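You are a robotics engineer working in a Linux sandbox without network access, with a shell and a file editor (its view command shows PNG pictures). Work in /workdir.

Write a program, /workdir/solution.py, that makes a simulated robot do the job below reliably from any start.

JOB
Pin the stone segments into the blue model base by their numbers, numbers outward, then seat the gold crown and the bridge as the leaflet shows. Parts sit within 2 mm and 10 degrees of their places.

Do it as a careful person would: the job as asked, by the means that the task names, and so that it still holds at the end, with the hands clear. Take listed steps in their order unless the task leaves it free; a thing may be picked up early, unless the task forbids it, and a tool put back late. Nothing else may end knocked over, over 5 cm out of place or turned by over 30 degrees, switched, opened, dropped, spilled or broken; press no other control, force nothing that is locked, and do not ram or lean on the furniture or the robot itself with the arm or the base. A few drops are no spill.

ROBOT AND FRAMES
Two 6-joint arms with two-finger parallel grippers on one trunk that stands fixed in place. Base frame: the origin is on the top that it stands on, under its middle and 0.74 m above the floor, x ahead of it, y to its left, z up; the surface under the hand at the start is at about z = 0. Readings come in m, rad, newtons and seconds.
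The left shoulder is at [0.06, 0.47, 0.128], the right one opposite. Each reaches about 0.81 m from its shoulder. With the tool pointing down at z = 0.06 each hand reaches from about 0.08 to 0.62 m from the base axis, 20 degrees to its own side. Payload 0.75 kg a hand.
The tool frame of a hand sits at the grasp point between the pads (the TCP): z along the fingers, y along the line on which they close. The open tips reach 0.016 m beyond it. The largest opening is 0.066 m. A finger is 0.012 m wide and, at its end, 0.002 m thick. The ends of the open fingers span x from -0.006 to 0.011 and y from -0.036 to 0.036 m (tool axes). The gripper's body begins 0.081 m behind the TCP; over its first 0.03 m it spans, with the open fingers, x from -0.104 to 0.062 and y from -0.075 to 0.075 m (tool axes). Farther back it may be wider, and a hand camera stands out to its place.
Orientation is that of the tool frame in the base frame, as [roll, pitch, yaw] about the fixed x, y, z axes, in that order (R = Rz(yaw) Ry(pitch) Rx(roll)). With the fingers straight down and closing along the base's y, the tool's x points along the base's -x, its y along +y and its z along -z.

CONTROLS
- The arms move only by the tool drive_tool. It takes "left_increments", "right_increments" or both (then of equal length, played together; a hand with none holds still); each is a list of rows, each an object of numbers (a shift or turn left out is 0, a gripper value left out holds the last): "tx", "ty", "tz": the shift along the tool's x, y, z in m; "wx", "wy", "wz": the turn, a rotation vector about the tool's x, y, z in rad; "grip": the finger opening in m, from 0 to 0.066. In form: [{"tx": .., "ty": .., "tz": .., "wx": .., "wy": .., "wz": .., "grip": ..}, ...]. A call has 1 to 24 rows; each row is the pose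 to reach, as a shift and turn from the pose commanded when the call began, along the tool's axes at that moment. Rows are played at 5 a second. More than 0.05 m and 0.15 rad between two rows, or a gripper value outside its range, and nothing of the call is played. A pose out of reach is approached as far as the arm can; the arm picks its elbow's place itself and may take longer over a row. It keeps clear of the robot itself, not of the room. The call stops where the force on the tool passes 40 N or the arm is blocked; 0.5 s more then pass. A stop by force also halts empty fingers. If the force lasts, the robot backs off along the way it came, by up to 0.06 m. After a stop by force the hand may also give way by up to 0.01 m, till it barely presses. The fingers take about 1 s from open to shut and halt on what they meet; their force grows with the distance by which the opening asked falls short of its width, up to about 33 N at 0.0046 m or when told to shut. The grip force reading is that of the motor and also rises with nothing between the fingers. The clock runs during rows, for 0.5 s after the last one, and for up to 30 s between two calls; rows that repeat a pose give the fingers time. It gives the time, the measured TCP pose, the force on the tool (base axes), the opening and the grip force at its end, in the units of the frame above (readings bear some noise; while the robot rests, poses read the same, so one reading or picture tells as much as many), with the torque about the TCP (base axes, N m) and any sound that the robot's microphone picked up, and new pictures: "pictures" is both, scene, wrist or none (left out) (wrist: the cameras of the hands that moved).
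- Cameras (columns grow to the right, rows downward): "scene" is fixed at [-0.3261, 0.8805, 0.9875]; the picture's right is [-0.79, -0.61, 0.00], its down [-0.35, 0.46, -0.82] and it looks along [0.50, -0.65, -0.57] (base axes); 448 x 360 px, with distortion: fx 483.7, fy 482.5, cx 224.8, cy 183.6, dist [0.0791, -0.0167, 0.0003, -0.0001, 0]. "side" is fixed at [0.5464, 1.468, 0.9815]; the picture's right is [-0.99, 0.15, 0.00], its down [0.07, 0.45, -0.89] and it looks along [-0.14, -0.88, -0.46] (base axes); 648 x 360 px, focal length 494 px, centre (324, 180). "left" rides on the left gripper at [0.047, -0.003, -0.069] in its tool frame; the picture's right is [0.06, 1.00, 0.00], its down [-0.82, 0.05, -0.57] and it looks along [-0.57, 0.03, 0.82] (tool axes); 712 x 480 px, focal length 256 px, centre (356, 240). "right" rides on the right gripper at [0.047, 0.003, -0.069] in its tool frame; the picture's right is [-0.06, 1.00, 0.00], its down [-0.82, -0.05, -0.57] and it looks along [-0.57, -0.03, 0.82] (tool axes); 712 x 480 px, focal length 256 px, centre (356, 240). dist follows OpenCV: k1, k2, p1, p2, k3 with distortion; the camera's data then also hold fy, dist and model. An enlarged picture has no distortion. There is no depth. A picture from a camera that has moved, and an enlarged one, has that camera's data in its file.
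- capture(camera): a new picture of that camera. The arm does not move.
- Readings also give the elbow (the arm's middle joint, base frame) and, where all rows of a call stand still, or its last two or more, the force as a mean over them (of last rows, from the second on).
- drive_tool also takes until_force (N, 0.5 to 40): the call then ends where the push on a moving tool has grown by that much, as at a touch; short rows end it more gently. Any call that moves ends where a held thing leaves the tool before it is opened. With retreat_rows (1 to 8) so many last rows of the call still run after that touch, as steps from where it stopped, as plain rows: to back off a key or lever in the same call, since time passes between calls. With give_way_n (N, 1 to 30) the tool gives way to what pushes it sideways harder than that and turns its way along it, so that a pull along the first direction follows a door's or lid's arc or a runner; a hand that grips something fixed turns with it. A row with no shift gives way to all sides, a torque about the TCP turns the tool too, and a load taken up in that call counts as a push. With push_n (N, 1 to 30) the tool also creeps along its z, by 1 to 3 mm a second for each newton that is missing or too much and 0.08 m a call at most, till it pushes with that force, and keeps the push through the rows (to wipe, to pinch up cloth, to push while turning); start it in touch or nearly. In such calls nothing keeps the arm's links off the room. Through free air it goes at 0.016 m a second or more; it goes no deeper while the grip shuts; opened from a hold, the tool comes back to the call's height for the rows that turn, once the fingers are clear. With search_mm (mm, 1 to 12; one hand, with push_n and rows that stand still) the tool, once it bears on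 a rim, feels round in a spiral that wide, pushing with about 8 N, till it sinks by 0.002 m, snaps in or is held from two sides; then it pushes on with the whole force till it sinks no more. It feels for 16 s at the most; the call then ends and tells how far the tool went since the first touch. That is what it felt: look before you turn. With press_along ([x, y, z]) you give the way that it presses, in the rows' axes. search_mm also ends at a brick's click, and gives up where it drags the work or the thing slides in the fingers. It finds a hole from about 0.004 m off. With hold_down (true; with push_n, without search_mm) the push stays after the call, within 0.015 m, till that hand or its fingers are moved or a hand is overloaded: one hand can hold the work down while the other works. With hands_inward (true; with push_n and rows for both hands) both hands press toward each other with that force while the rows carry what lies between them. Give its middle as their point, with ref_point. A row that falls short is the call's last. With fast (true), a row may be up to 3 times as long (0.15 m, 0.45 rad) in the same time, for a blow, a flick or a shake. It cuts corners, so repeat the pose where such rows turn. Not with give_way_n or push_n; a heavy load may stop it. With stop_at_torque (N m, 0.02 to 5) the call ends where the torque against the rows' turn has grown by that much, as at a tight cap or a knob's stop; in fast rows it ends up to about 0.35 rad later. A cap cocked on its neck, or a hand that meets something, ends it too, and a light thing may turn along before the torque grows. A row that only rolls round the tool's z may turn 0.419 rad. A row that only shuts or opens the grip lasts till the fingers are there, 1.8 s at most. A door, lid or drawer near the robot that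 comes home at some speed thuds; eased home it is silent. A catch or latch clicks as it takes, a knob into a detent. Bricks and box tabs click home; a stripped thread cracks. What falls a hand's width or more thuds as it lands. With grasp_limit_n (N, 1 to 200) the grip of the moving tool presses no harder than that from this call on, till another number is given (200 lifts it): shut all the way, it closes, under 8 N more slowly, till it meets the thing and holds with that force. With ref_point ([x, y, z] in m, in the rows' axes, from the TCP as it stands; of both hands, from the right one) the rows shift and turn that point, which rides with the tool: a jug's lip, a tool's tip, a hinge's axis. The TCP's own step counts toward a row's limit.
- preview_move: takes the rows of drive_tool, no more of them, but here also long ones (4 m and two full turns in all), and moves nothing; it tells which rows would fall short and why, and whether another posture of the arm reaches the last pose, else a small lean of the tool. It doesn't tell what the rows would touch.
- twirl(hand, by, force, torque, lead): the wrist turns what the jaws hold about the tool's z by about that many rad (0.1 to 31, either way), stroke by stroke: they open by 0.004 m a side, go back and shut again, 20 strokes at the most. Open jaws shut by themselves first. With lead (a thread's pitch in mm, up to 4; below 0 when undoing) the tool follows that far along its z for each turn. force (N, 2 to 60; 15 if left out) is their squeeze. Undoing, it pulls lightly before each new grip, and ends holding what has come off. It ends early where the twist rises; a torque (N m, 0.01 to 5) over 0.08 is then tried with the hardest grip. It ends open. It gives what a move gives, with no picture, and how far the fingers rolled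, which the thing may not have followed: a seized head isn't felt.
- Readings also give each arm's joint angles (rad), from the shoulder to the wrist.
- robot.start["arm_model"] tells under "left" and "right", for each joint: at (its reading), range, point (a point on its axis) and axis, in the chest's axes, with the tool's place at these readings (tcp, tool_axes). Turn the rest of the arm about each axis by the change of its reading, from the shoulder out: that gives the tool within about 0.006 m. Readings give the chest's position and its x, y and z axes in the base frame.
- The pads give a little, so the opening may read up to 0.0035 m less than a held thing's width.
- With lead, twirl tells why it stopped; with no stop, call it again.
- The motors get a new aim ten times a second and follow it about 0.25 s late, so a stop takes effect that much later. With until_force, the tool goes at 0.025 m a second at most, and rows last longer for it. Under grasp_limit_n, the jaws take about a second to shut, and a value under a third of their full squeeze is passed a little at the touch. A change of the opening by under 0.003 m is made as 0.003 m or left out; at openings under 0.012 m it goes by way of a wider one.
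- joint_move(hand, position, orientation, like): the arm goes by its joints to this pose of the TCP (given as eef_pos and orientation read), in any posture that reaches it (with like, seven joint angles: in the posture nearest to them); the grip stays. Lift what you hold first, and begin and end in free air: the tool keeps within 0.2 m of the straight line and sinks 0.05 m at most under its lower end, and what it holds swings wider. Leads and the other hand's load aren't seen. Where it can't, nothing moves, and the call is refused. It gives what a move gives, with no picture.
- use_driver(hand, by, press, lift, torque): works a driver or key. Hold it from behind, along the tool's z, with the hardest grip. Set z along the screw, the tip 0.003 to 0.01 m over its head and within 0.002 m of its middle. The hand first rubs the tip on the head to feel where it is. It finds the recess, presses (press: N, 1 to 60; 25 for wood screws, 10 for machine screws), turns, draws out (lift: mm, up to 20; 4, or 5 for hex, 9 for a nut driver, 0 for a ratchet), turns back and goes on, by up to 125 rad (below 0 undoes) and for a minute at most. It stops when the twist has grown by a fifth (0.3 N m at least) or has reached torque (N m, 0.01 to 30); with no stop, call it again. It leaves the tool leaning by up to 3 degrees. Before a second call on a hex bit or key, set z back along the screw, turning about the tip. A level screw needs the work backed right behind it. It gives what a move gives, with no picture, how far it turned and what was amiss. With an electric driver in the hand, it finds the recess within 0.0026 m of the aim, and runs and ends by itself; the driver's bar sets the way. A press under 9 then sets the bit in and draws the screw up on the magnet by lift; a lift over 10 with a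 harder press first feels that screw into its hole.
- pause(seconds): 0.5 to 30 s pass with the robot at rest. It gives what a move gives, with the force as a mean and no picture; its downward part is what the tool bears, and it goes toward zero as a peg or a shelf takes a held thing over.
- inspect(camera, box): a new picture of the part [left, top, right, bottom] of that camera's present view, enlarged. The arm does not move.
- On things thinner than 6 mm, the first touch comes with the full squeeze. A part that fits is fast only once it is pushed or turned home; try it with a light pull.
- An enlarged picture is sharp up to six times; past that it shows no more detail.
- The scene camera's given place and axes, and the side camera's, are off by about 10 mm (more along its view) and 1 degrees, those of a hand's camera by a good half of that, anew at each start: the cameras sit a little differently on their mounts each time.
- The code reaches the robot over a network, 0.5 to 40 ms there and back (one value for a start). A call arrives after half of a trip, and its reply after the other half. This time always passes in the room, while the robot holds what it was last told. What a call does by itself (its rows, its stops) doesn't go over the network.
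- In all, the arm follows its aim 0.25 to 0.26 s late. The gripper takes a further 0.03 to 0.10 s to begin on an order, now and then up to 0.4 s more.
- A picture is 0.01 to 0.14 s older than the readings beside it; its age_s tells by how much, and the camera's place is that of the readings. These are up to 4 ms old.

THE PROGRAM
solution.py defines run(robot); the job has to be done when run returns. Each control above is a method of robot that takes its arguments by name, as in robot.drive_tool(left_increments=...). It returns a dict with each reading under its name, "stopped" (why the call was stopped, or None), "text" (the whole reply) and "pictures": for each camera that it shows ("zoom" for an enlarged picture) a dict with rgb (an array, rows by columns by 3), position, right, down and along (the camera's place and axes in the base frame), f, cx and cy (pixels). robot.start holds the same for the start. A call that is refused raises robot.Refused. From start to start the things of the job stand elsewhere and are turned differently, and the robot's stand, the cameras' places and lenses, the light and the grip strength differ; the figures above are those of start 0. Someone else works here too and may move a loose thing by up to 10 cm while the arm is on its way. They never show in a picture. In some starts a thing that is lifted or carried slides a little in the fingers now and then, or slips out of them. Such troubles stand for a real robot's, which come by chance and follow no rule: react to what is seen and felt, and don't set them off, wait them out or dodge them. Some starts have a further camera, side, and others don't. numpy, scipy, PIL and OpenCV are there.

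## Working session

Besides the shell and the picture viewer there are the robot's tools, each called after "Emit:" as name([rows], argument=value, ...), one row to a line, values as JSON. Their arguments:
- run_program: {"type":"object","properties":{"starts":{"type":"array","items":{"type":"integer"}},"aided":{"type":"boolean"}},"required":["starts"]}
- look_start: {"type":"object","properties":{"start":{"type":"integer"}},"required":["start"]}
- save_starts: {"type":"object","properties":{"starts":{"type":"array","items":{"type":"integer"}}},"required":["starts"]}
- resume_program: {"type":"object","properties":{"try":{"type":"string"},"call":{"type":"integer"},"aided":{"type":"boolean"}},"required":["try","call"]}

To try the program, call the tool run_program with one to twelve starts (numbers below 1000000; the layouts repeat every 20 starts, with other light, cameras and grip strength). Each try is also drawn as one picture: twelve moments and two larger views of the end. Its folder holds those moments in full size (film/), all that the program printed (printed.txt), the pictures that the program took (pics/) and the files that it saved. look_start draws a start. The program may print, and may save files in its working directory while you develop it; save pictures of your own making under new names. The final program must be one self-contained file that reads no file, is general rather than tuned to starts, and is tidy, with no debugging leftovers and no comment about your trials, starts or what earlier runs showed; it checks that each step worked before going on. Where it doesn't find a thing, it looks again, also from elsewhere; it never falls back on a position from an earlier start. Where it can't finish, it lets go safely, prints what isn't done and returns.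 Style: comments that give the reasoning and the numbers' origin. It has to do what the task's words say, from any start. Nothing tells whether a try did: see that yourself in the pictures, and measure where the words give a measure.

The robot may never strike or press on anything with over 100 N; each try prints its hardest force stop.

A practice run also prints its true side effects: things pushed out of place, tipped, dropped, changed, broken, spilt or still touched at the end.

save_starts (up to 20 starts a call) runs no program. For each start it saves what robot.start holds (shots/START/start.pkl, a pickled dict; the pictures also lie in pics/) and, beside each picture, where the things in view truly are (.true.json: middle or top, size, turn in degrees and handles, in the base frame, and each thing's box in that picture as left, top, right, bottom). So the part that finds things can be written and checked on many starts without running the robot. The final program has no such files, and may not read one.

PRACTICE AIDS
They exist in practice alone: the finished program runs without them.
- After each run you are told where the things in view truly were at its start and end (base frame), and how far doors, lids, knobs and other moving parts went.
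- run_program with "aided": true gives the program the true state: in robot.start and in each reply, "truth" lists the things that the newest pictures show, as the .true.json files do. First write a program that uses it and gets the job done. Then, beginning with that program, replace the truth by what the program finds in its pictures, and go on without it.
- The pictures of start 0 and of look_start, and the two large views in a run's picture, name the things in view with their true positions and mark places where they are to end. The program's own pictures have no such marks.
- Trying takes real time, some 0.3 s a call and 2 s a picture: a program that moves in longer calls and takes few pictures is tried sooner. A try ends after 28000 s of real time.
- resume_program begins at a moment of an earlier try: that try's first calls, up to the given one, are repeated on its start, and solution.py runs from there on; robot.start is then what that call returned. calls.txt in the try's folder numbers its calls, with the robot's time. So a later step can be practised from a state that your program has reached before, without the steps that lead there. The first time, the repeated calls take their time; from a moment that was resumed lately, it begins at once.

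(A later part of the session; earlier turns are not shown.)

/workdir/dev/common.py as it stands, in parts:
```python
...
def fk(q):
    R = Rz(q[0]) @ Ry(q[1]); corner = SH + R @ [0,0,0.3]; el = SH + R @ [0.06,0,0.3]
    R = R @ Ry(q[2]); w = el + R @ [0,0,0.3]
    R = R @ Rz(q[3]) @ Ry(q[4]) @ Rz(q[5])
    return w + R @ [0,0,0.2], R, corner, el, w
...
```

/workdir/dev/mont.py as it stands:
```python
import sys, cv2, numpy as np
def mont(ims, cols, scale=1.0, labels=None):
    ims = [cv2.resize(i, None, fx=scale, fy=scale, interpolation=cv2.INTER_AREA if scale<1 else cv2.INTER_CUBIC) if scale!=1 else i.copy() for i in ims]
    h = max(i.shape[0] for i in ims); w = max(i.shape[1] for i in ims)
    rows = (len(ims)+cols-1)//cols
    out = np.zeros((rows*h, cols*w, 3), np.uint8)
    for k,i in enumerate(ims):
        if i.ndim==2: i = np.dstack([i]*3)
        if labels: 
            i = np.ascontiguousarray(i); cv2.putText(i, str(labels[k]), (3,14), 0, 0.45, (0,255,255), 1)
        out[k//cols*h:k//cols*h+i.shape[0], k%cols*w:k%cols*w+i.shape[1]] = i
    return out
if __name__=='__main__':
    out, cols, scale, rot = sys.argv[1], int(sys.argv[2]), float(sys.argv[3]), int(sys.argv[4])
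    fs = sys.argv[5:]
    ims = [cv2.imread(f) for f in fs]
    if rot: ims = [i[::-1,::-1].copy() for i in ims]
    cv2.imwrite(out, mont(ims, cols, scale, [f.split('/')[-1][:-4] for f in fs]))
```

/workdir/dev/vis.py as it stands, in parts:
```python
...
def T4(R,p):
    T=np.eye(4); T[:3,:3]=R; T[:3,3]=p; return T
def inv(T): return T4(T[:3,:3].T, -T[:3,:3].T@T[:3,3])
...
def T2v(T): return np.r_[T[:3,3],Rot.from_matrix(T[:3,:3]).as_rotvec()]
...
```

```bash
cd /workdir/dev; python3 - <<'EOF'
from vis import *
m,out=pickle.load(open('base_fit.pkl','rb'))
S=[o for o in out if o['kind']=='step']
X0=inv(S[0]['tool'])@S[0]['cam']
def sc(T): T=T.copy(); T[:3,3]*=1.0387; return T
for name,f in (('cam',lambda o:o['cam']),('tool',lambda o:o['tool']@X0),('joints',lambda o:T4(*fk(o['q'])[1::-1])@X0)):
    W=np.array([T2v(inv(f(S[0])@sc(S[0]['T']))@f(o)@sc(o['T'])) for o in S]); print(name,W.std(0)*1000, np.diff(W,axis=0).std(0)*1000)
W=np.array([T2v(inv(S[0]['cam']@sc(S[0]['T']))@o['cam']@sc(o['T'])) for o in S]); print(np.round(W[:24,:3]*1000,2).T)
EOF
cat /workdir/runs/006_start2/pics/*zoom.json | head -c 700
```

```text
cam [0.123  0.1016 0.1329 0.312  0.3479 0.1917] [0.1205 0.1165 0.108  0.3654 0.426  0.1863]
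tool [0.142  0.1076 0.1073 0.7591 0.5455 0.6479] [0.1465 0.11   0.1229 0.6347 0.7389 0.6113]
joints [0.2107 0.2496 0.2214 0.6789 0.6996 0.8296] [0.2852 0.2644 0.2666 0.7891 0.8039 0.9468]
[[-0.    0.01 -0.05 -0.29 -0.28  0.07  0.06  0.01  0.01  0.04  0.13 -0.22 -0.21 -0.12 -0.14 -0.18 -0.16 -0.23 -0.19 -0.2  -0.18 -0.23 -0.19 -0.19]
 [-0.    0.18 -0.02  0.23  0.22  0.2   0.16  0.19  0.13  0.1   0.06  0.3   0.37  0.04  0.05 -0.01  0.03  0.05 -0.03 -0.01  0.09  0.06  0.05  0.03]
 [-0.   -0.31 -0.26 -0.39 -0.3  -0.27 -0.33 -0.26 -0.33 -0.32 -0.35 -0.45 -0.37 -0.57 -0.47 -0.46 -0.45 -0.45 -0.5  -0.47 -0.49 -0.46 -0.49 -0.41]]
{"position": [0.3142, -0.2748, 0.2042], "right": [-0.5578, 0.8295, -0.0265], "down": [0.8149, 0.5535, 0.1725], "along": [0.1577, 0.0747, -0.9846], "f": 657.4, "cx": 336.7, "cy": 341.4, "age_s": 0.105}{"position": [0.2578, -0.3169, 0.179], "right": [-0.5574, 0.8302, -0.0013], "down": [0.6902, 0.4643, 0.5551], "along": [0.4614, 0.3086, -0.8317], "f": 657.4, "cx": 339.3, "cy": 323.4, "age_s": 0.13}{"position": [0.3192, -0.3424, 0.2387], "right": [-0.4682, 0.8443, 0.2609], "down": [0.8739, 0.3987, 0.278], "along": [0.1307, 0.3581, -0.9245], "f": 852.1, "cx": 336.0, "cy": 366.4, "age_s": 0.113}{"position": [0.3148, -0.2741, 0.2036], "right": [0.1958, 0.9805, -0.0162], "down": [0.9669, -0.1903, 0.
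```

```bash
mkdir -p /workdir/dev/src && cd /workdir/dev && cat > src/a_header.py <<'EOF'
"""Builds the dental die model with the right arm and its hand camera."""
from dataclasses import dataclass, field
from itertools import product

import cv2
import numpy as np
from scipy.optimize import least_squares
from scipy.spatial import ConvexHull
from scipy.spatial.transform import Rotation

MM = 0.001
DEG = np.pi / 180
EOF
cat > src/b_geometry.py <<'EOF'


# ---------------------------------------------------------------------------
# Poses (4 x 4 matrices; most helpers also take stacks of them)
# ---------------------------------------------------------------------------

def shift(x, y, z):
    pose = np.eye(4)
    pose[:3, 3] = x, y, z
    return pose


def turn(axis, angle):
    """The turn about the axis 'x', 'y' or 'z' by one angle or by an array of them."""
    angle = np.asarray(angle, float)
    i, j = {"x": (1, 2), "y": (2, 0), "z": (0, 1)}[axis]
    pose = np.tile(np.eye(4), angle.shape + (1, 1))
    pose[..., i, i] = pose[..., j, j] = np.cos(angle)
    pose[..., j, i] = np.sin(angle)
    pose[..., i, j] = -np.sin(angle)
    return pose


def inverse(pose):
    back = np.array(pose)
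    back[..., :3, :3] = np.swapaxes(pose[..., :3, :3], -1, -2)
    back[..., :3, 3] = -np.einsum("...ij,...j->...i", back[..., :3, :3], pose[..., :3, 3])
    return back


def carry(pose, points):
    """Points, given in the axes of a pose (or of each in a stack), in the outer axes."""
    points = np.asarray(points, float)
    if points.ndim == 1:
        return pose[..., :3, :3] @ points + pose[..., :3, 3]
    return points @ np.swapaxes(pose[..., :3, :3], -1, -2) + pose[..., None, :3, 3]


def nudged(pose, step):
    """The pose shifted by step[:3] and turned about its own origin by step[3:], in the outer axes."""
    moved = np.array(pose)
    moved[..., :3, :3] = Rotation.from_rotvec(step[3:]).as_matrix() @ pose[..., :3, :3]
    moved[..., :3, 3] += step[:3]
    return moved


def step_between(start, end):
    """The step with which nudged() leads from start to end."""
    spin = Rotation.from_matrix(end[..., :3, :3] @ np.swapaxes(start[..., :3, :3], -1, -2))
    return np.concatenate([end[..., :3, 3] - start[..., :3, 3], spin.as_rotvec()], -1)


def gap_between(one, other):
    """The distance and the angle between two poses."""
    step = step_between(one, other)
    return np.linalg.norm(step[..., :3], axis=-1), np.linalg.norm(step[..., 3:], axis=-1)


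def unit(vectors):
    return vectors / np.maximum(np.linalg.norm(vectors, axis=-1, keepdims=True), 1e-12)


def heading(pose):
    """The angle of a pose's x axis about the vertical."""
    return np.arctan2(pose[..., 1, 0], pose[..., 0, 0])


# ---------------------------------------------------------------------------
# The right arm's kinematics (lengths and ranges as in robot.start["arm_model"])
# ---------------------------------------------------------------------------

SHOULDER = np.array([0.06, -0.47, 0.128])
UPPER_ARM, ELBOW_OFFSET, FOREARM, HAND = 0.3, 0.06, 0.3, 0.2
# The joints' ranges, less a margin. The wrist stays bent by 0.3 rad, off its singular pose.
JOINT_LOW = np.array([-1.2, -1.7, 0.36, -1.9, 0.30, -2.97])
JOINT_HIGH = np.array([2.3, 1.16, 2.95, 1.9, 2.14, 2.97])
FINGERS_DOWN = turn("y", np.pi)


def link_poses(joints):
    """The poses of the upper arm's rear corner, the elbow, the wrist and the tool."""
    q = np.moveaxis(np.asarray(joints, float), -1, 0)
    corner = shift(*SHOULDER) @ turn("z", q[0]) @ turn("y", q[1]) @ shift(0, 0, UPPER_ARM)
    elbow = corner @ shift(ELBOW_OFFSET, 0, 0) @ turn("y", q[2])
    wrist = elbow @ shift(0, 0, FOREARM) @ turn("z", q[3]) @ turn("y", q[4])
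    return corner, elbow, wrist, wrist @ turn("z", q[5]) @ shift(0, 0, HAND)


def joints_for(tool):
    """The joint angles, elbow up, for a tool pose; NaN where it is out of reach."""
    wrist = tool[..., :3, 3] - HAND * tool[..., :3, 2] - SHOULDER
    out, up = np.hypot(wrist[..., 0], wrist[..., 1]), wrist[..., 2]
    upper, slant = np.hypot(UPPER_ARM, ELBOW_OFFSET), np.arctan2(ELBOW_OFFSET, UPPER_ARM)
    cosine = (out ** 2 + up ** 2 - upper ** 2 - FOREARM ** 2) / (2 * upper * FOREARM)
    bend = np.arccos(np.where(abs(cosine) <= 1, cosine, np.nan))
    waist = np.arctan2(wrist[..., 1], wrist[..., 0])
    lean = np.arctan2(out, up) - np.arctan2(FOREARM * np.sin(bend), upper + FOREARM * np.cos(bend))
    rest = inverse(turn("z", waist) @ turn("y", lean + bend)) @ tool
    return np.stack([waist, lean - slant, bend + slant,
                     np.arctan2(rest[..., 1, 2], rest[..., 0, 2]),
                     np.arccos(np.clip(rest[..., 2, 2], -1, 1)),
                     np.arctan2(rest[..., 2, 1], -rest[..., 2, 0])], -1)
EOF
cat > src/c_solids.py <<'EOF'


# ---------------------------------------------------------------------------
# Solid models: what the camera's edges are matched with
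# ---------------------------------------------------------------------------

class Loft:
    """A solid skinned over rings of corners (rings x corners x 3, in mm).

    Faces that meet at more than `crease` show an edge; else only the outline shows.
    `trust` weighs its edges in a fit: low where the model is only a likeness.
    """

    def __init__(self, rings, paint, crease=20 * DEG, trust=1.0, spacing=0.7):
        rings = np.asarray(rings, float) * MM
        self.paint, self.trust = paint, trust
        self.corners = rings.reshape(-1, 3)
        hull = ConvexHull(self.corners)
        self.outer_corners = self.corners[hull.vertices]
        self.planes = np.unique(hull.equations.round(6), axis=0)

        beside = np.roll(rings, -1, axis=1)
        sides = unit(np.cross(beside[1:] - rings[:-1], rings[1:] - beside[:-1]))
        caps = unit(np.cross(rings, beside).sum(1))
        faces = np.concatenate([np.broadcast_to(-caps[0], (1,) + sides.shape[1:]), sides,
                                np.broadcast_to(caps[-1], (1,) + sides.shape[1:])])
        faces = faces * np.sign(caps[0] @ (rings[-1] - rings[0]).mean(0))
        pairs = [(rings, beside, faces[:-1], faces[1:]),
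                 (rings[:-1], rings[1:], np.roll(faces[1:-1], 1, axis=1), faces[1:-1])]
        start, end, one, other = (np.concatenate([p[i].reshape(-1, 3) for p in pairs]) for i in range(4))
        sharp = (one * other).sum(1) < np.cos(crease)
        self.samples = edge_samples(start, end, one, other, sharp, spacing * MM)


def edge_samples(start, end, one, other, sharp, spacing):
    """Rows of point, direction, the two faces' normals and sharpness, evenly along edges."""
    counts = np.maximum(np.round(np.linalg.norm(end - start, axis=1) / spacing), 1).astype(int)
    edge = np.repeat(np.arange(len(start)), counts)
    along = np.concatenate([(np.arange(n) + 0.5) / n for n in counts])[:, None]
    points = start[edge] + along * (end - start)[edge]
    return np.column_stack([points, unit(end - start)[edge], one[edge], other[edge], sharp[edge]])


class Shape:
    """A rigid thing: lofts, and outlines (mm) that are cut into its upper faces."""

    def __init__(self, lofts, outlines=()):
        self.lofts = lofts
        blocks = [loft.samples for loft in lofts]
        for outline in np.asarray(outlines, float) * MM:
            up = np.tile([0.0, 0.0, 1.0], (len(outline), 1))
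            blocks.append(edge_samples(outline, np.roll(outline, -1, axis=0), up, up, np.ones(len(up)), 0.7 * MM))
        samples = np.concatenate(blocks)
        self.points, self.directions, self.one, self.other = np.split(samples[:, :12], 4, axis=1)
        self.sharp = samples[:, 12] > 0
        self.owner = np.concatenate([np.full(len(b), i if i < len(lofts) else 0) for i, b in enumerate(blocks)])
        self.trust = np.array([loft.trust for loft in lofts])[self.owner]
        corners = np.concatenate([loft.outer_corners for loft in lofts])
        self.hull = ConvexHull(corners)
        self.corners = corners[self.hull.vertices]
        self.middle = (corners.min(0) + corners.max(0)) / 2

    def shown_edges(self, eye):
        """The samples that show from a point in its own axes, and the way across each edge."""
        sight = eye - self.points
        front_one, front_other = (self.one * sight).sum(1) > 0, (self.other * sight).sum(1) > 0
        shown = np.flatnonzero((front_one != front_other) | (self.sharp & front_one))
        for index, loft in enumerate(self.lofts):
            shown = shown[(self.owner[shown] == index) | ~hidden_by(loft, eye, self.points[shown], -0.05 * MM)]
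        across = np.where(self.sharp[shown, None], np.cross(self.directions[shown], sight[shown]),
                          self.one[shown] + self.other[shown])
        return shown, unit(across)


def hidden_by(loft, eye, points, margin):
    """Which points the loft's hull, grown by a margin, hides from the eye."""
    at_eye = loft.planes[:, :3] @ eye + loft.planes[:, 3] - margin
    rate = (points - eye) @ loft.planes[:, :3].T
    crossing = -at_eye / np.where(rate == 0, 1e-12, rate)
    enters = np.where(rate < 0, crossing, 0).max(1)
    return enters < np.where(rate >= 0, crossing, 1).min(1).clip(max=1)


def rectangle(length, width, z):
    return [(length / 2 * i, width / 2 * j, z) for i, j in ((1, 1), (-1, 1), (-1, -1), (1, -1))]
EOF
cat > src/e_vision.py <<'EOF'


# ---------------------------------------------------------------------------
# Pictures, and fitting a model's edges to them
# ---------------------------------------------------------------------------

class Picture:
    """A picture of the hand camera and the camera's pose (x right, y down, z along)."""

    def __init__(self, data, pose):
        self.rgb = cv2.GaussianBlur(data["rgb"].astype(np.float32), (0, 0), 0.8)
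        self.size = np.array(self.rgb.shape[1::-1])
        self.f, self.centre = data["f"], np.array([data["cx"], data["cy"]]) - 0.5
        self.pose = pose

    @property
    def eye(self):
        return self.pose[:3, 3]

    def pixels(self, points):
        local = (points - self.eye) @ self.pose[:3, :3]
        return self.centre + self.f * local[..., :2] / np.maximum(local[..., 2:], 1e-3)

    def rays(self, pixels):
        flat = (np.asarray(pixels, float) - self.centre) / self.f
        return np.concatenate([flat, np.ones_like(flat[..., :1])], -1) @ self.pose[:3, :3].T

    def at_height(self, pixels, height):
        rays = self.rays(pixels)
        return self.eye + rays * (height - self.eye[2]) / np.minimum(rays[..., 2:], -1e-3)

    def scale_at(self, point):
        """Pixels per metre at a point."""
        return self.f / ((point - self.eye) @ self.pose[:3, 2])

    def holds(self, pixels, border=0):
        return ((pixels >= border) & (pixels <= self.size - 1 - border)).all(-1)


def sample(image, pixels):
    pixels = pixels.astype(np.float32)
    return cv2.remap(image, pixels[..., 0], pixels[..., 1], cv2.INTER_LINEAR, borderMode=cv2.BORDER_REPLICATE)


def spread(distance, angle):
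    """A pose's covariance from standard deviations (each one number, or one per axis)."""
    return np.diag(np.concatenate([np.broadcast_to(distance, 3), np.broadcast_to(angle, 3)]) ** 2)


@dataclass
class Fit:
    """A pose with its covariance; `match` is the share of the model's edges that were found."""
    pose: np.ndarray
    cov: np.ndarray
    match: float = 0.0
    count: int = 0


class EdgeSearch:
    """The colour steps in a picture across the edges that a shape shows in a pose."""

    def __init__(self, picture, shape, pose, blockers):
        shown, across = shape.shown_edges(carry(inverse(pose), picture.eye))
        points = carry(pose, shape.points[shown])
        keep = picture.holds(picture.pixels(points), 3)
        for blocker, place, margin in blockers:
            back = inverse(place)
            for loft in blocker.lofts:
                keep[keep] = ~hidden_by(loft, carry(back, picture.eye), carry(back, points[keep]), margin)
        self.picture, self.shown = picture, shown[keep]
        self.local, self.trust = shape.points[self.shown], shape.trust[self.shown]
        self.pixels = picture.pixels(points[keep])
        sight = unit(points[keep] - picture.eye)
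        across = across[keep] @ pose[:3, :3].T
        across -= sight * (across * sight).sum(1, keepdims=True)
        self.normals = unit((across @ picture.pose[:3, :3])[:, :2])

    def scan(self, reach):
        """Finds the steps within so many pixels of each sample."""
        steps = np.arange(-reach - 2, reach + 3.0)
        line = self.pixels[:, None] + steps[:, None] * self.normals[:, None]
        along = (self.normals[:, ::-1] * (1, -1))[:, None]
        colour = sum(sample(self.picture.rgb, line + k * along) for k in (-2, 0, 2)) / 3
        slope = np.linalg.norm(colour[:, 2:] - colour[:, :-2], axis=2)
        before, here, after = slope[:, :-2], slope[:, 1:-1], slope[:, 2:]
        # A step counts in full from about a tenth of the brightness on; 2 grey levels are grain.
        contrast = np.maximum(here - 2, 0) / (colour[:, 2:-2].mean(2) + 15)
        self.strength = np.where((here >= before) & (here > after), contrast / (contrast + 0.08), 0)
        self.offsets = steps[2:-2] + np.clip(0.5 * (before - after) / np.minimum(before - 2 * here + after, -1e-6), -1, 1)

    def motion(self, pose):
        """How far each sample lies across its edge in a pose, and the Jacobian of that."""
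        picture = self.picture
        points = carry(pose, self.local)
        pixels = picture.pixels(points)
        depth = (points - picture.eye) @ picture.pose[:3, 2]
        inward = -(self.normals * (pixels - picture.centre)).sum(1)
        pull = np.column_stack([picture.f * self.normals, inward]) / depth[:, None] @ picture.pose[:3, :3].T
        return ((pixels - self.pixels) * self.normals).sum(1), np.hstack([pull, np.cross(points - pose[:3, 3], pull)])

    def nearest(self, moved, width):
        """For each sample, the way to the best step about so many pixels off, and its weight."""
        miss = self.offsets - moved[:, None]
        worth = self.strength * np.exp(-0.5 * (miss / width) ** 2)
        best = worth.argmax(1)
        rows = np.arange(len(best))
        return miss[rows, best], worth[rows, best]

    def best_slide(self, reach):
        """The shift in the picture that lays the most samples on steps."""
        blur = max(1.0, reach / 12)
        worth = cv2.GaussianBlur(self.strength.astype(np.float32), (0, 0), blur, sigmaY=0.01)
        grid = np.arange(-reach, reach + 0.1, blur)
        slides = np.array([s for s in product(grid, grid) if np.hypot(*s) <= reach])
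        column = np.round(slides @ self.normals.T).astype(int) + reach
        total = worth[np.arange(len(worth)), column] @ self.trust
        return slides[np.argmax(total * np.exp(-0.15 * (slides ** 2).sum(1) / reach ** 2))]


def fit_edges(picture, shape, prior, blockers=(), start=None):
    """The likeliest pose of a shape, given a prior Fit and the edges in a picture.

    Blockers are (shape, pose, margin) of what may stand in front of it.
    """
    pose = prior.pose if start is None else start
    knowledge = np.linalg.inv(prior.cov)
    scale = picture.scale_at(pose[:3, 3])
    # Edges are found to half a pixel, and the models hold to about 0.08 mm.
    noise = np.hypot(0.5, 0.08 * MM * scale)
    cov, width = prior.cov, None
    for _ in range(3):
        search = EdgeSearch(picture, shape, pose, blockers)
        if len(search.shown) < 12:
            return Fit(prior.pose, prior.cov)
        moved, jacobian = search.motion(pose)
        if width is None:
            doubt = np.sqrt(np.einsum("ni,ij,nj->n", jacobian, cov, jacobian)).mean()
            width = np.clip(doubt, 2 * noise, 30)
            if start is None and doubt > 3 * noise:
                reach = int(min(3 * doubt, 90))
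                search.scan(reach)
                slide = picture.pose[:3, :2] @ search.best_slide(reach) / scale
                pose = nudged(pose, np.r_[slide, 0, 0, 0])
                width = max(0.35 * width, 2 * noise)
                continue
        search.scan(int(3 * width + 2))
        for _ in range(7):
            moved, jacobian = search.motion(pose)
            miss, worth = search.nearest(moved, width)
            # Neighbouring samples share their errors, so a whole outline counts as about 40.
            weight = worth * search.trust / np.hypot(noise, 0.3 * width) ** 2 * min(0.3, 80 / len(miss))
            cov = np.linalg.inv(knowledge + jacobian.T @ (weight[:, None] * jacobian))
            pose = nudged(pose, cov @ (jacobian.T @ (weight * miss) + knowledge @ step_between(pose, prior.pose)))
            width = max(0.8 * width, 1.5 * noise)
    worth = search.nearest(search.motion(pose)[0], 1.5 * noise)[1]
    return Fit(pose, cov, np.average(np.minimum(worth / 0.4, 1), weights=search.trust), len(worth))
EOF
cat > src/d_models.py <<'EOF'


BASE_TOP = 30 * MM
SLOT_SIZE = (3.3, 7.54)
# The middle (mm) of each of the base's slots 1 to 9, and the way outward there (degrees).
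SLOT_PLACES = [(-26.87, 18.13, -175.9), (-25.63, 7.94, -169.3), (-20.51, -7.27, -152.9),
               (-7.88, -19.97, -111.9), (6.93, -20.33, -70.9), (18.27, -11.12, -33.6),
               (23.21, -1.04, -19.8), (25.54, 7.52, -11.1), (26.84, 17.72, -4.3)]
# A segment's axes: the origin where the pin leaves the stone, y outward, z up to the teeth.
SLOTS = {number: shift(x * MM, y * MM, 0) @ turn("z", (angle - 90) * DEG)
         for number, (x, y, angle) in enumerate(SLOT_PLACES, 1)}
HALF_OUTLINE = [(11.11, -39.26), (29.25, -29.19), (44.39, -1.93), (44.39, 30.32), (37.35, 35.39)]
BASE_OUTLINE = HALF_OUTLINE + [(-x, y) for x, y in reversed(HALF_OUTLINE)]


def slot_outline(pose):
    return carry(pose, np.array(rectangle(*SLOT_SIZE, 0)) * MM) / MM


BASE = Shape([Loft([[(x, y, z) for x, y in BASE_OUTLINE] for z in (-0.05, 0)], "blue", spacing=1.5)],
             [slot_outline(pose) for pose in SLOTS.values()])
EOF
cat > build.py <<'EOF'
import sys,glob,os
d=os.path.dirname(os.path.abspath(__file__))
src=''.join(open(f).read() for f in sorted(glob.glob(d+'/src/*.py')))
open(d+'/lib.py','w').write(src)
if len(sys.argv)>1:
    extra=''.join('\n\n'+open(f).read() for f in sys.argv[1:] if f!='final')
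    open(d+'/../solution.py','w').write(src+extra)
EOF
cat > dbg.py <<'EOF'
from lib import *
import pickle, json, glob, time
from mont import mont
np.set_printoptions(precision=3, suppress=True, linewidth=200)
def given_pose(c):
    M=np.stack([c['right'],c['down'],c['along']],1); u,s,vt=np.linalg.svd(M); T=np.eye(4); T[:3,:3]=u@vt; T[:3,3]=c['position']; return T
def tool_of(r):
    T=shift(*r['right_eef_pos']); T[:3,:3]=Rotation.from_euler('xyz',r['right_orientation']).as_matrix(); return T
def show(pic,gamma=0.75):
    im=pic.rgb/max(np.percentile(pic.rgb,99.5),30); return np.ascontiguousarray((255*np.clip(im,0,1)**gamma).astype(np.uint8)[...,::-1])
def draw(im,pic,shape,pose,blockers=(),col=(255,0,0)):
    s=EdgeSearch(pic,shape,pose,blockers)
    for u in s.pixels: cv2.circle(im,(int(round(u[0]*4)),int(round(u[1]*4))),4,col,-1,cv2.LINE_AA,2)
    return im
def fmt(T): return '(%7.1f %7.1f %6.1f | %6.1f %6.1f %6.1f)'%(*(T[:3,3]*1000),*Rotation.from_matrix(T[:3,:3]).as_euler('xyz',degrees=True))
EOF
python3 build.py && cat > t_fing.py <<'EOF'
from dbg import *
# calibrate start 2 with the new code, then fit the fingers
L=[l for l in pickle.load(open('/workdir/runs/006_start2/log.pkl','rb')) if l['kind']=='view']
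obs=[]
t=time.time()
for l in L:
    c=l['pictures']['zoom']; pic=Picture(c,given_pose(c))
    f=fit_edges(pic,BASE,Fit(shift(.317,-.273,.03)@turn('z',-98.4*DEG),spread(6*MM,2*DEG)))
    obs.append((joints_for(tool_of(l)),inverse(pic.pose)@f.pose)); print(round(f.match,2),end=' ')
print(time.time()-t)
X0=np.mean([inverse(tool_of(l))@given_pose(l['pictures']['zoom']) for l in L],0); print(X0)
u,s,vt=np.linalg.svd(X0[:3,:3]); X0[:3,:3]=u@vt
Q=np.array([o[0] for o in obs]); T=np.array([o[1] for o in obs])
def res(x):
    W=link_poses(Q+np.r_[0,x[:4],0])[3]@nudged(X0,x[4:10])@T
    return (step_between(shift(x[10],x[11],.03)@turn('z',x[12]),W)*[1e3,1e3,1e3,150,150,150]).ravel()
r=least_squares(res,np.r_[np.zeros(10),.317,-.273,-1.71],x_scale=.01); print(np.degrees(r.x[:4]),r.x[4:7]*1000,np.degrees(r.x[7:10]),r.fun.reshape(-1,6).std(0))
X=nudged(X0,r.x[4:10])
F=[l for l in pickle.load(open('/workdir/runs/007_start2/log.pkl','rb')) if l['kind']=='fing']
pickle.dump(X,open('X2.pkl','wb'))
def finger(p,w,s):
    z0,x0,x1,t0,x2,x3,i1,t1,i0=p
    rings=[[(a,s*(w*500+b),z) for a,b in ((xa,i),(xb,i),(xb,t),(xa,t))] for z,xa,xb,i,t in ((z0,x0,x1,i0,t0),(-20,x2,x3,i1,t1))]
    return rings
p=np.array([16,-2,5,2,-16,18,1,13,0.])
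ims=[]
for l in F[::2]:
    pic=Picture(l['pictures']['zoom'],X); im=show(pic,0.5)
    draw(im,pic,Shape([Loft(finger(p,l['right_gripper_width'],s),'black') for s in(-1,1)]),np.eye(4)); ims.append(im[100:400])
cv2.imwrite('/tmp/m.png',mont(ims,1))
EOF
python3 t_fing.py
```

```text
1.0 0.99 1.0 0.43 1.0 1.0 1.0 0.99 1.0 0.37 1.0 0.56 1.0 0.98 1.0 1.0 1.0 1.0 1.0 1.0 1.0 1.0 0.62 1.0 1.0 0.99 0.33 1.0 0.8956313133239746
[[-0.06  -0.817 -0.574  0.047]
 [ 0.998 -0.049 -0.034  0.003]
 [-0.    -0.575  0.818 -0.069]
 [ 0.     0.     0.     1.   ]]
[-0.588  0.358  1.094 -0.215] [ 7.12  -1.559  0.023] [ 0.354  0.36  -3.579] [1.066 1.38  3.499 4.059 4.109 0.813]
```

View /tmp/m.png

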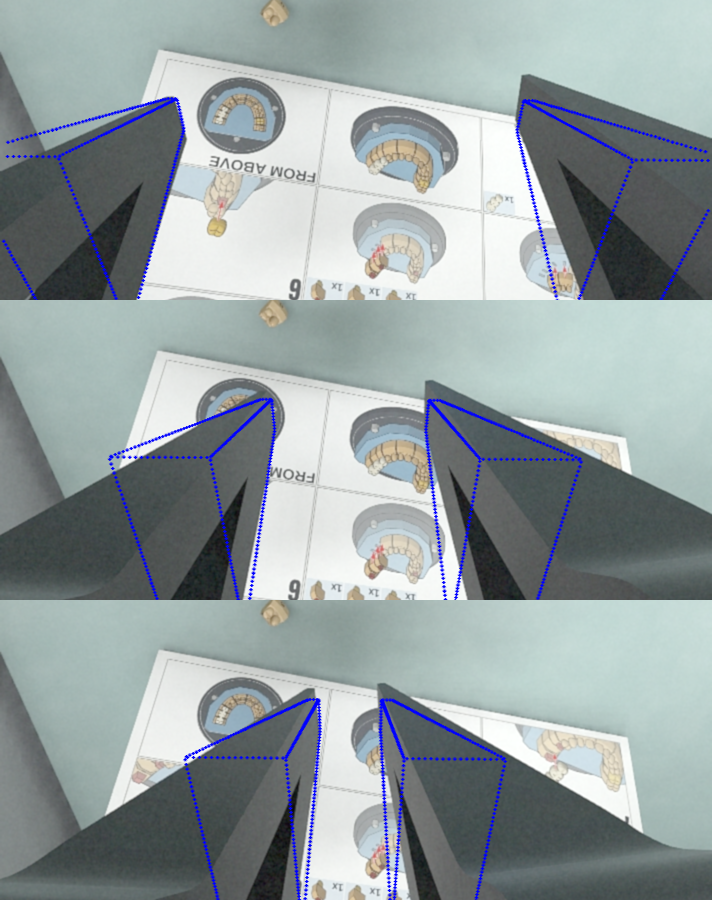

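```bash
cd /workdir; ls -la dev dev/src runs
```

```text
dev:
total 148416
drwxr-xr-x 3 agent agent      4096 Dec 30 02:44 .
drwxr-xr-x 7 agent agent      4096 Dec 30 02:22 ..
-rw-r--r-- 1 agent agent       278 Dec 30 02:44 X2.pkl
-rw-r--r-- 1 agent agent     65560 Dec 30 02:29 base_fit.pkl
-rw-r--r-- 1 agent agent       315 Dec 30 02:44 build.py
-rw-r--r-- 1 agent agent      5392 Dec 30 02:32 common.py
-rw-r--r-- 1 agent agent       938 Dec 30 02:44 dbg.py
-rw-r--r-- 1 agent agent       900 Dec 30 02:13 e1.py
-rw-r--r-- 1 agent agent       639 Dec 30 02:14 e2.py
-rw-r--r-- 1 agent agent       846 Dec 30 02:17 e3.py
-rw-r--r-- 1 agent agent      1467 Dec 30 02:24 e4.py
-rw-r--r-- 1 agent agent      1033 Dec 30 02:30 e5.py
-rw-r--r-- 1 agent agent      1974 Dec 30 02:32 e6.py
-rw-r--r-- 1 agent agent      1764 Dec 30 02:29 fit_arm.py
-rw-r--r-- 1 agent agent      4563 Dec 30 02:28 fit_base.py
-rw-r--r-- 1 agent agent      1074 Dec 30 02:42 fit_base2.py
-rw-r--r-- 1 agent agent     17752 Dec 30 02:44 lib.py
-rw-r--r-- 1 agent agent       991 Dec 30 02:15 mont.py
drwxr-xr-x 2 agent agent      4096 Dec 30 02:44 src
-rw-r--r-- 1 agent agent      1655 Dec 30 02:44 t_fing.py
-rw-r--r-- 1 agent agent 151796965 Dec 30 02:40 views.pkl
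-rw-r--r-- 1 agent agent      1726 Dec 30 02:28 vis.py

dev/src:
total 40
drwxr-xr-x 2 agent agent 4096 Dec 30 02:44 .
drwxr-xr-x 3 agent agent 4096 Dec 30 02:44 ..
-rw-r--r-- 1 agent agent  329 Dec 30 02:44 a_header.py
-rw-r--r-- 1 agent agent 4308 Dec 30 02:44 b_geometry.py
-rw-r--r-- 1 agent agent 4504 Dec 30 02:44 c_solids.py
-rw-r--r-- 1 agent agent 1060 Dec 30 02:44 d_models.py
-rw-r--r-- 1 agent agent 7551 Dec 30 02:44 e_vision.py

runs:
total 44
drwxr-xr-x 11 agent agent 4096 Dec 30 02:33 .
drwxr-xr-x  7 agent agent 4096 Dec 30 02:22 ..
drwxr-xr-x  3 agent agent 4096 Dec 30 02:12 002_start1
drwxr-xr-x  4 agent agent 4096 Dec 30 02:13 003_start1
drwxr-xr-x  4 agent agent 4096 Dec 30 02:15 004_start1
drwxr-xr-x  4 agent agent 4096 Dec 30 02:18 005_start1
drwxr-xr-x  4 agent agent 4096 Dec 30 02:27 006_start2
drwxr-xr-x  4 agent agent 4096 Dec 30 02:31 007_start2
drwxr-xr-x  4 agent agent 4096 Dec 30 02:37 008_start10
drwxr-xr-x  4 agent agent 4096 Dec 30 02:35 008_start16
drwxr-xr-x  4 agent agent 4096 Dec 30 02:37 008_start9
```

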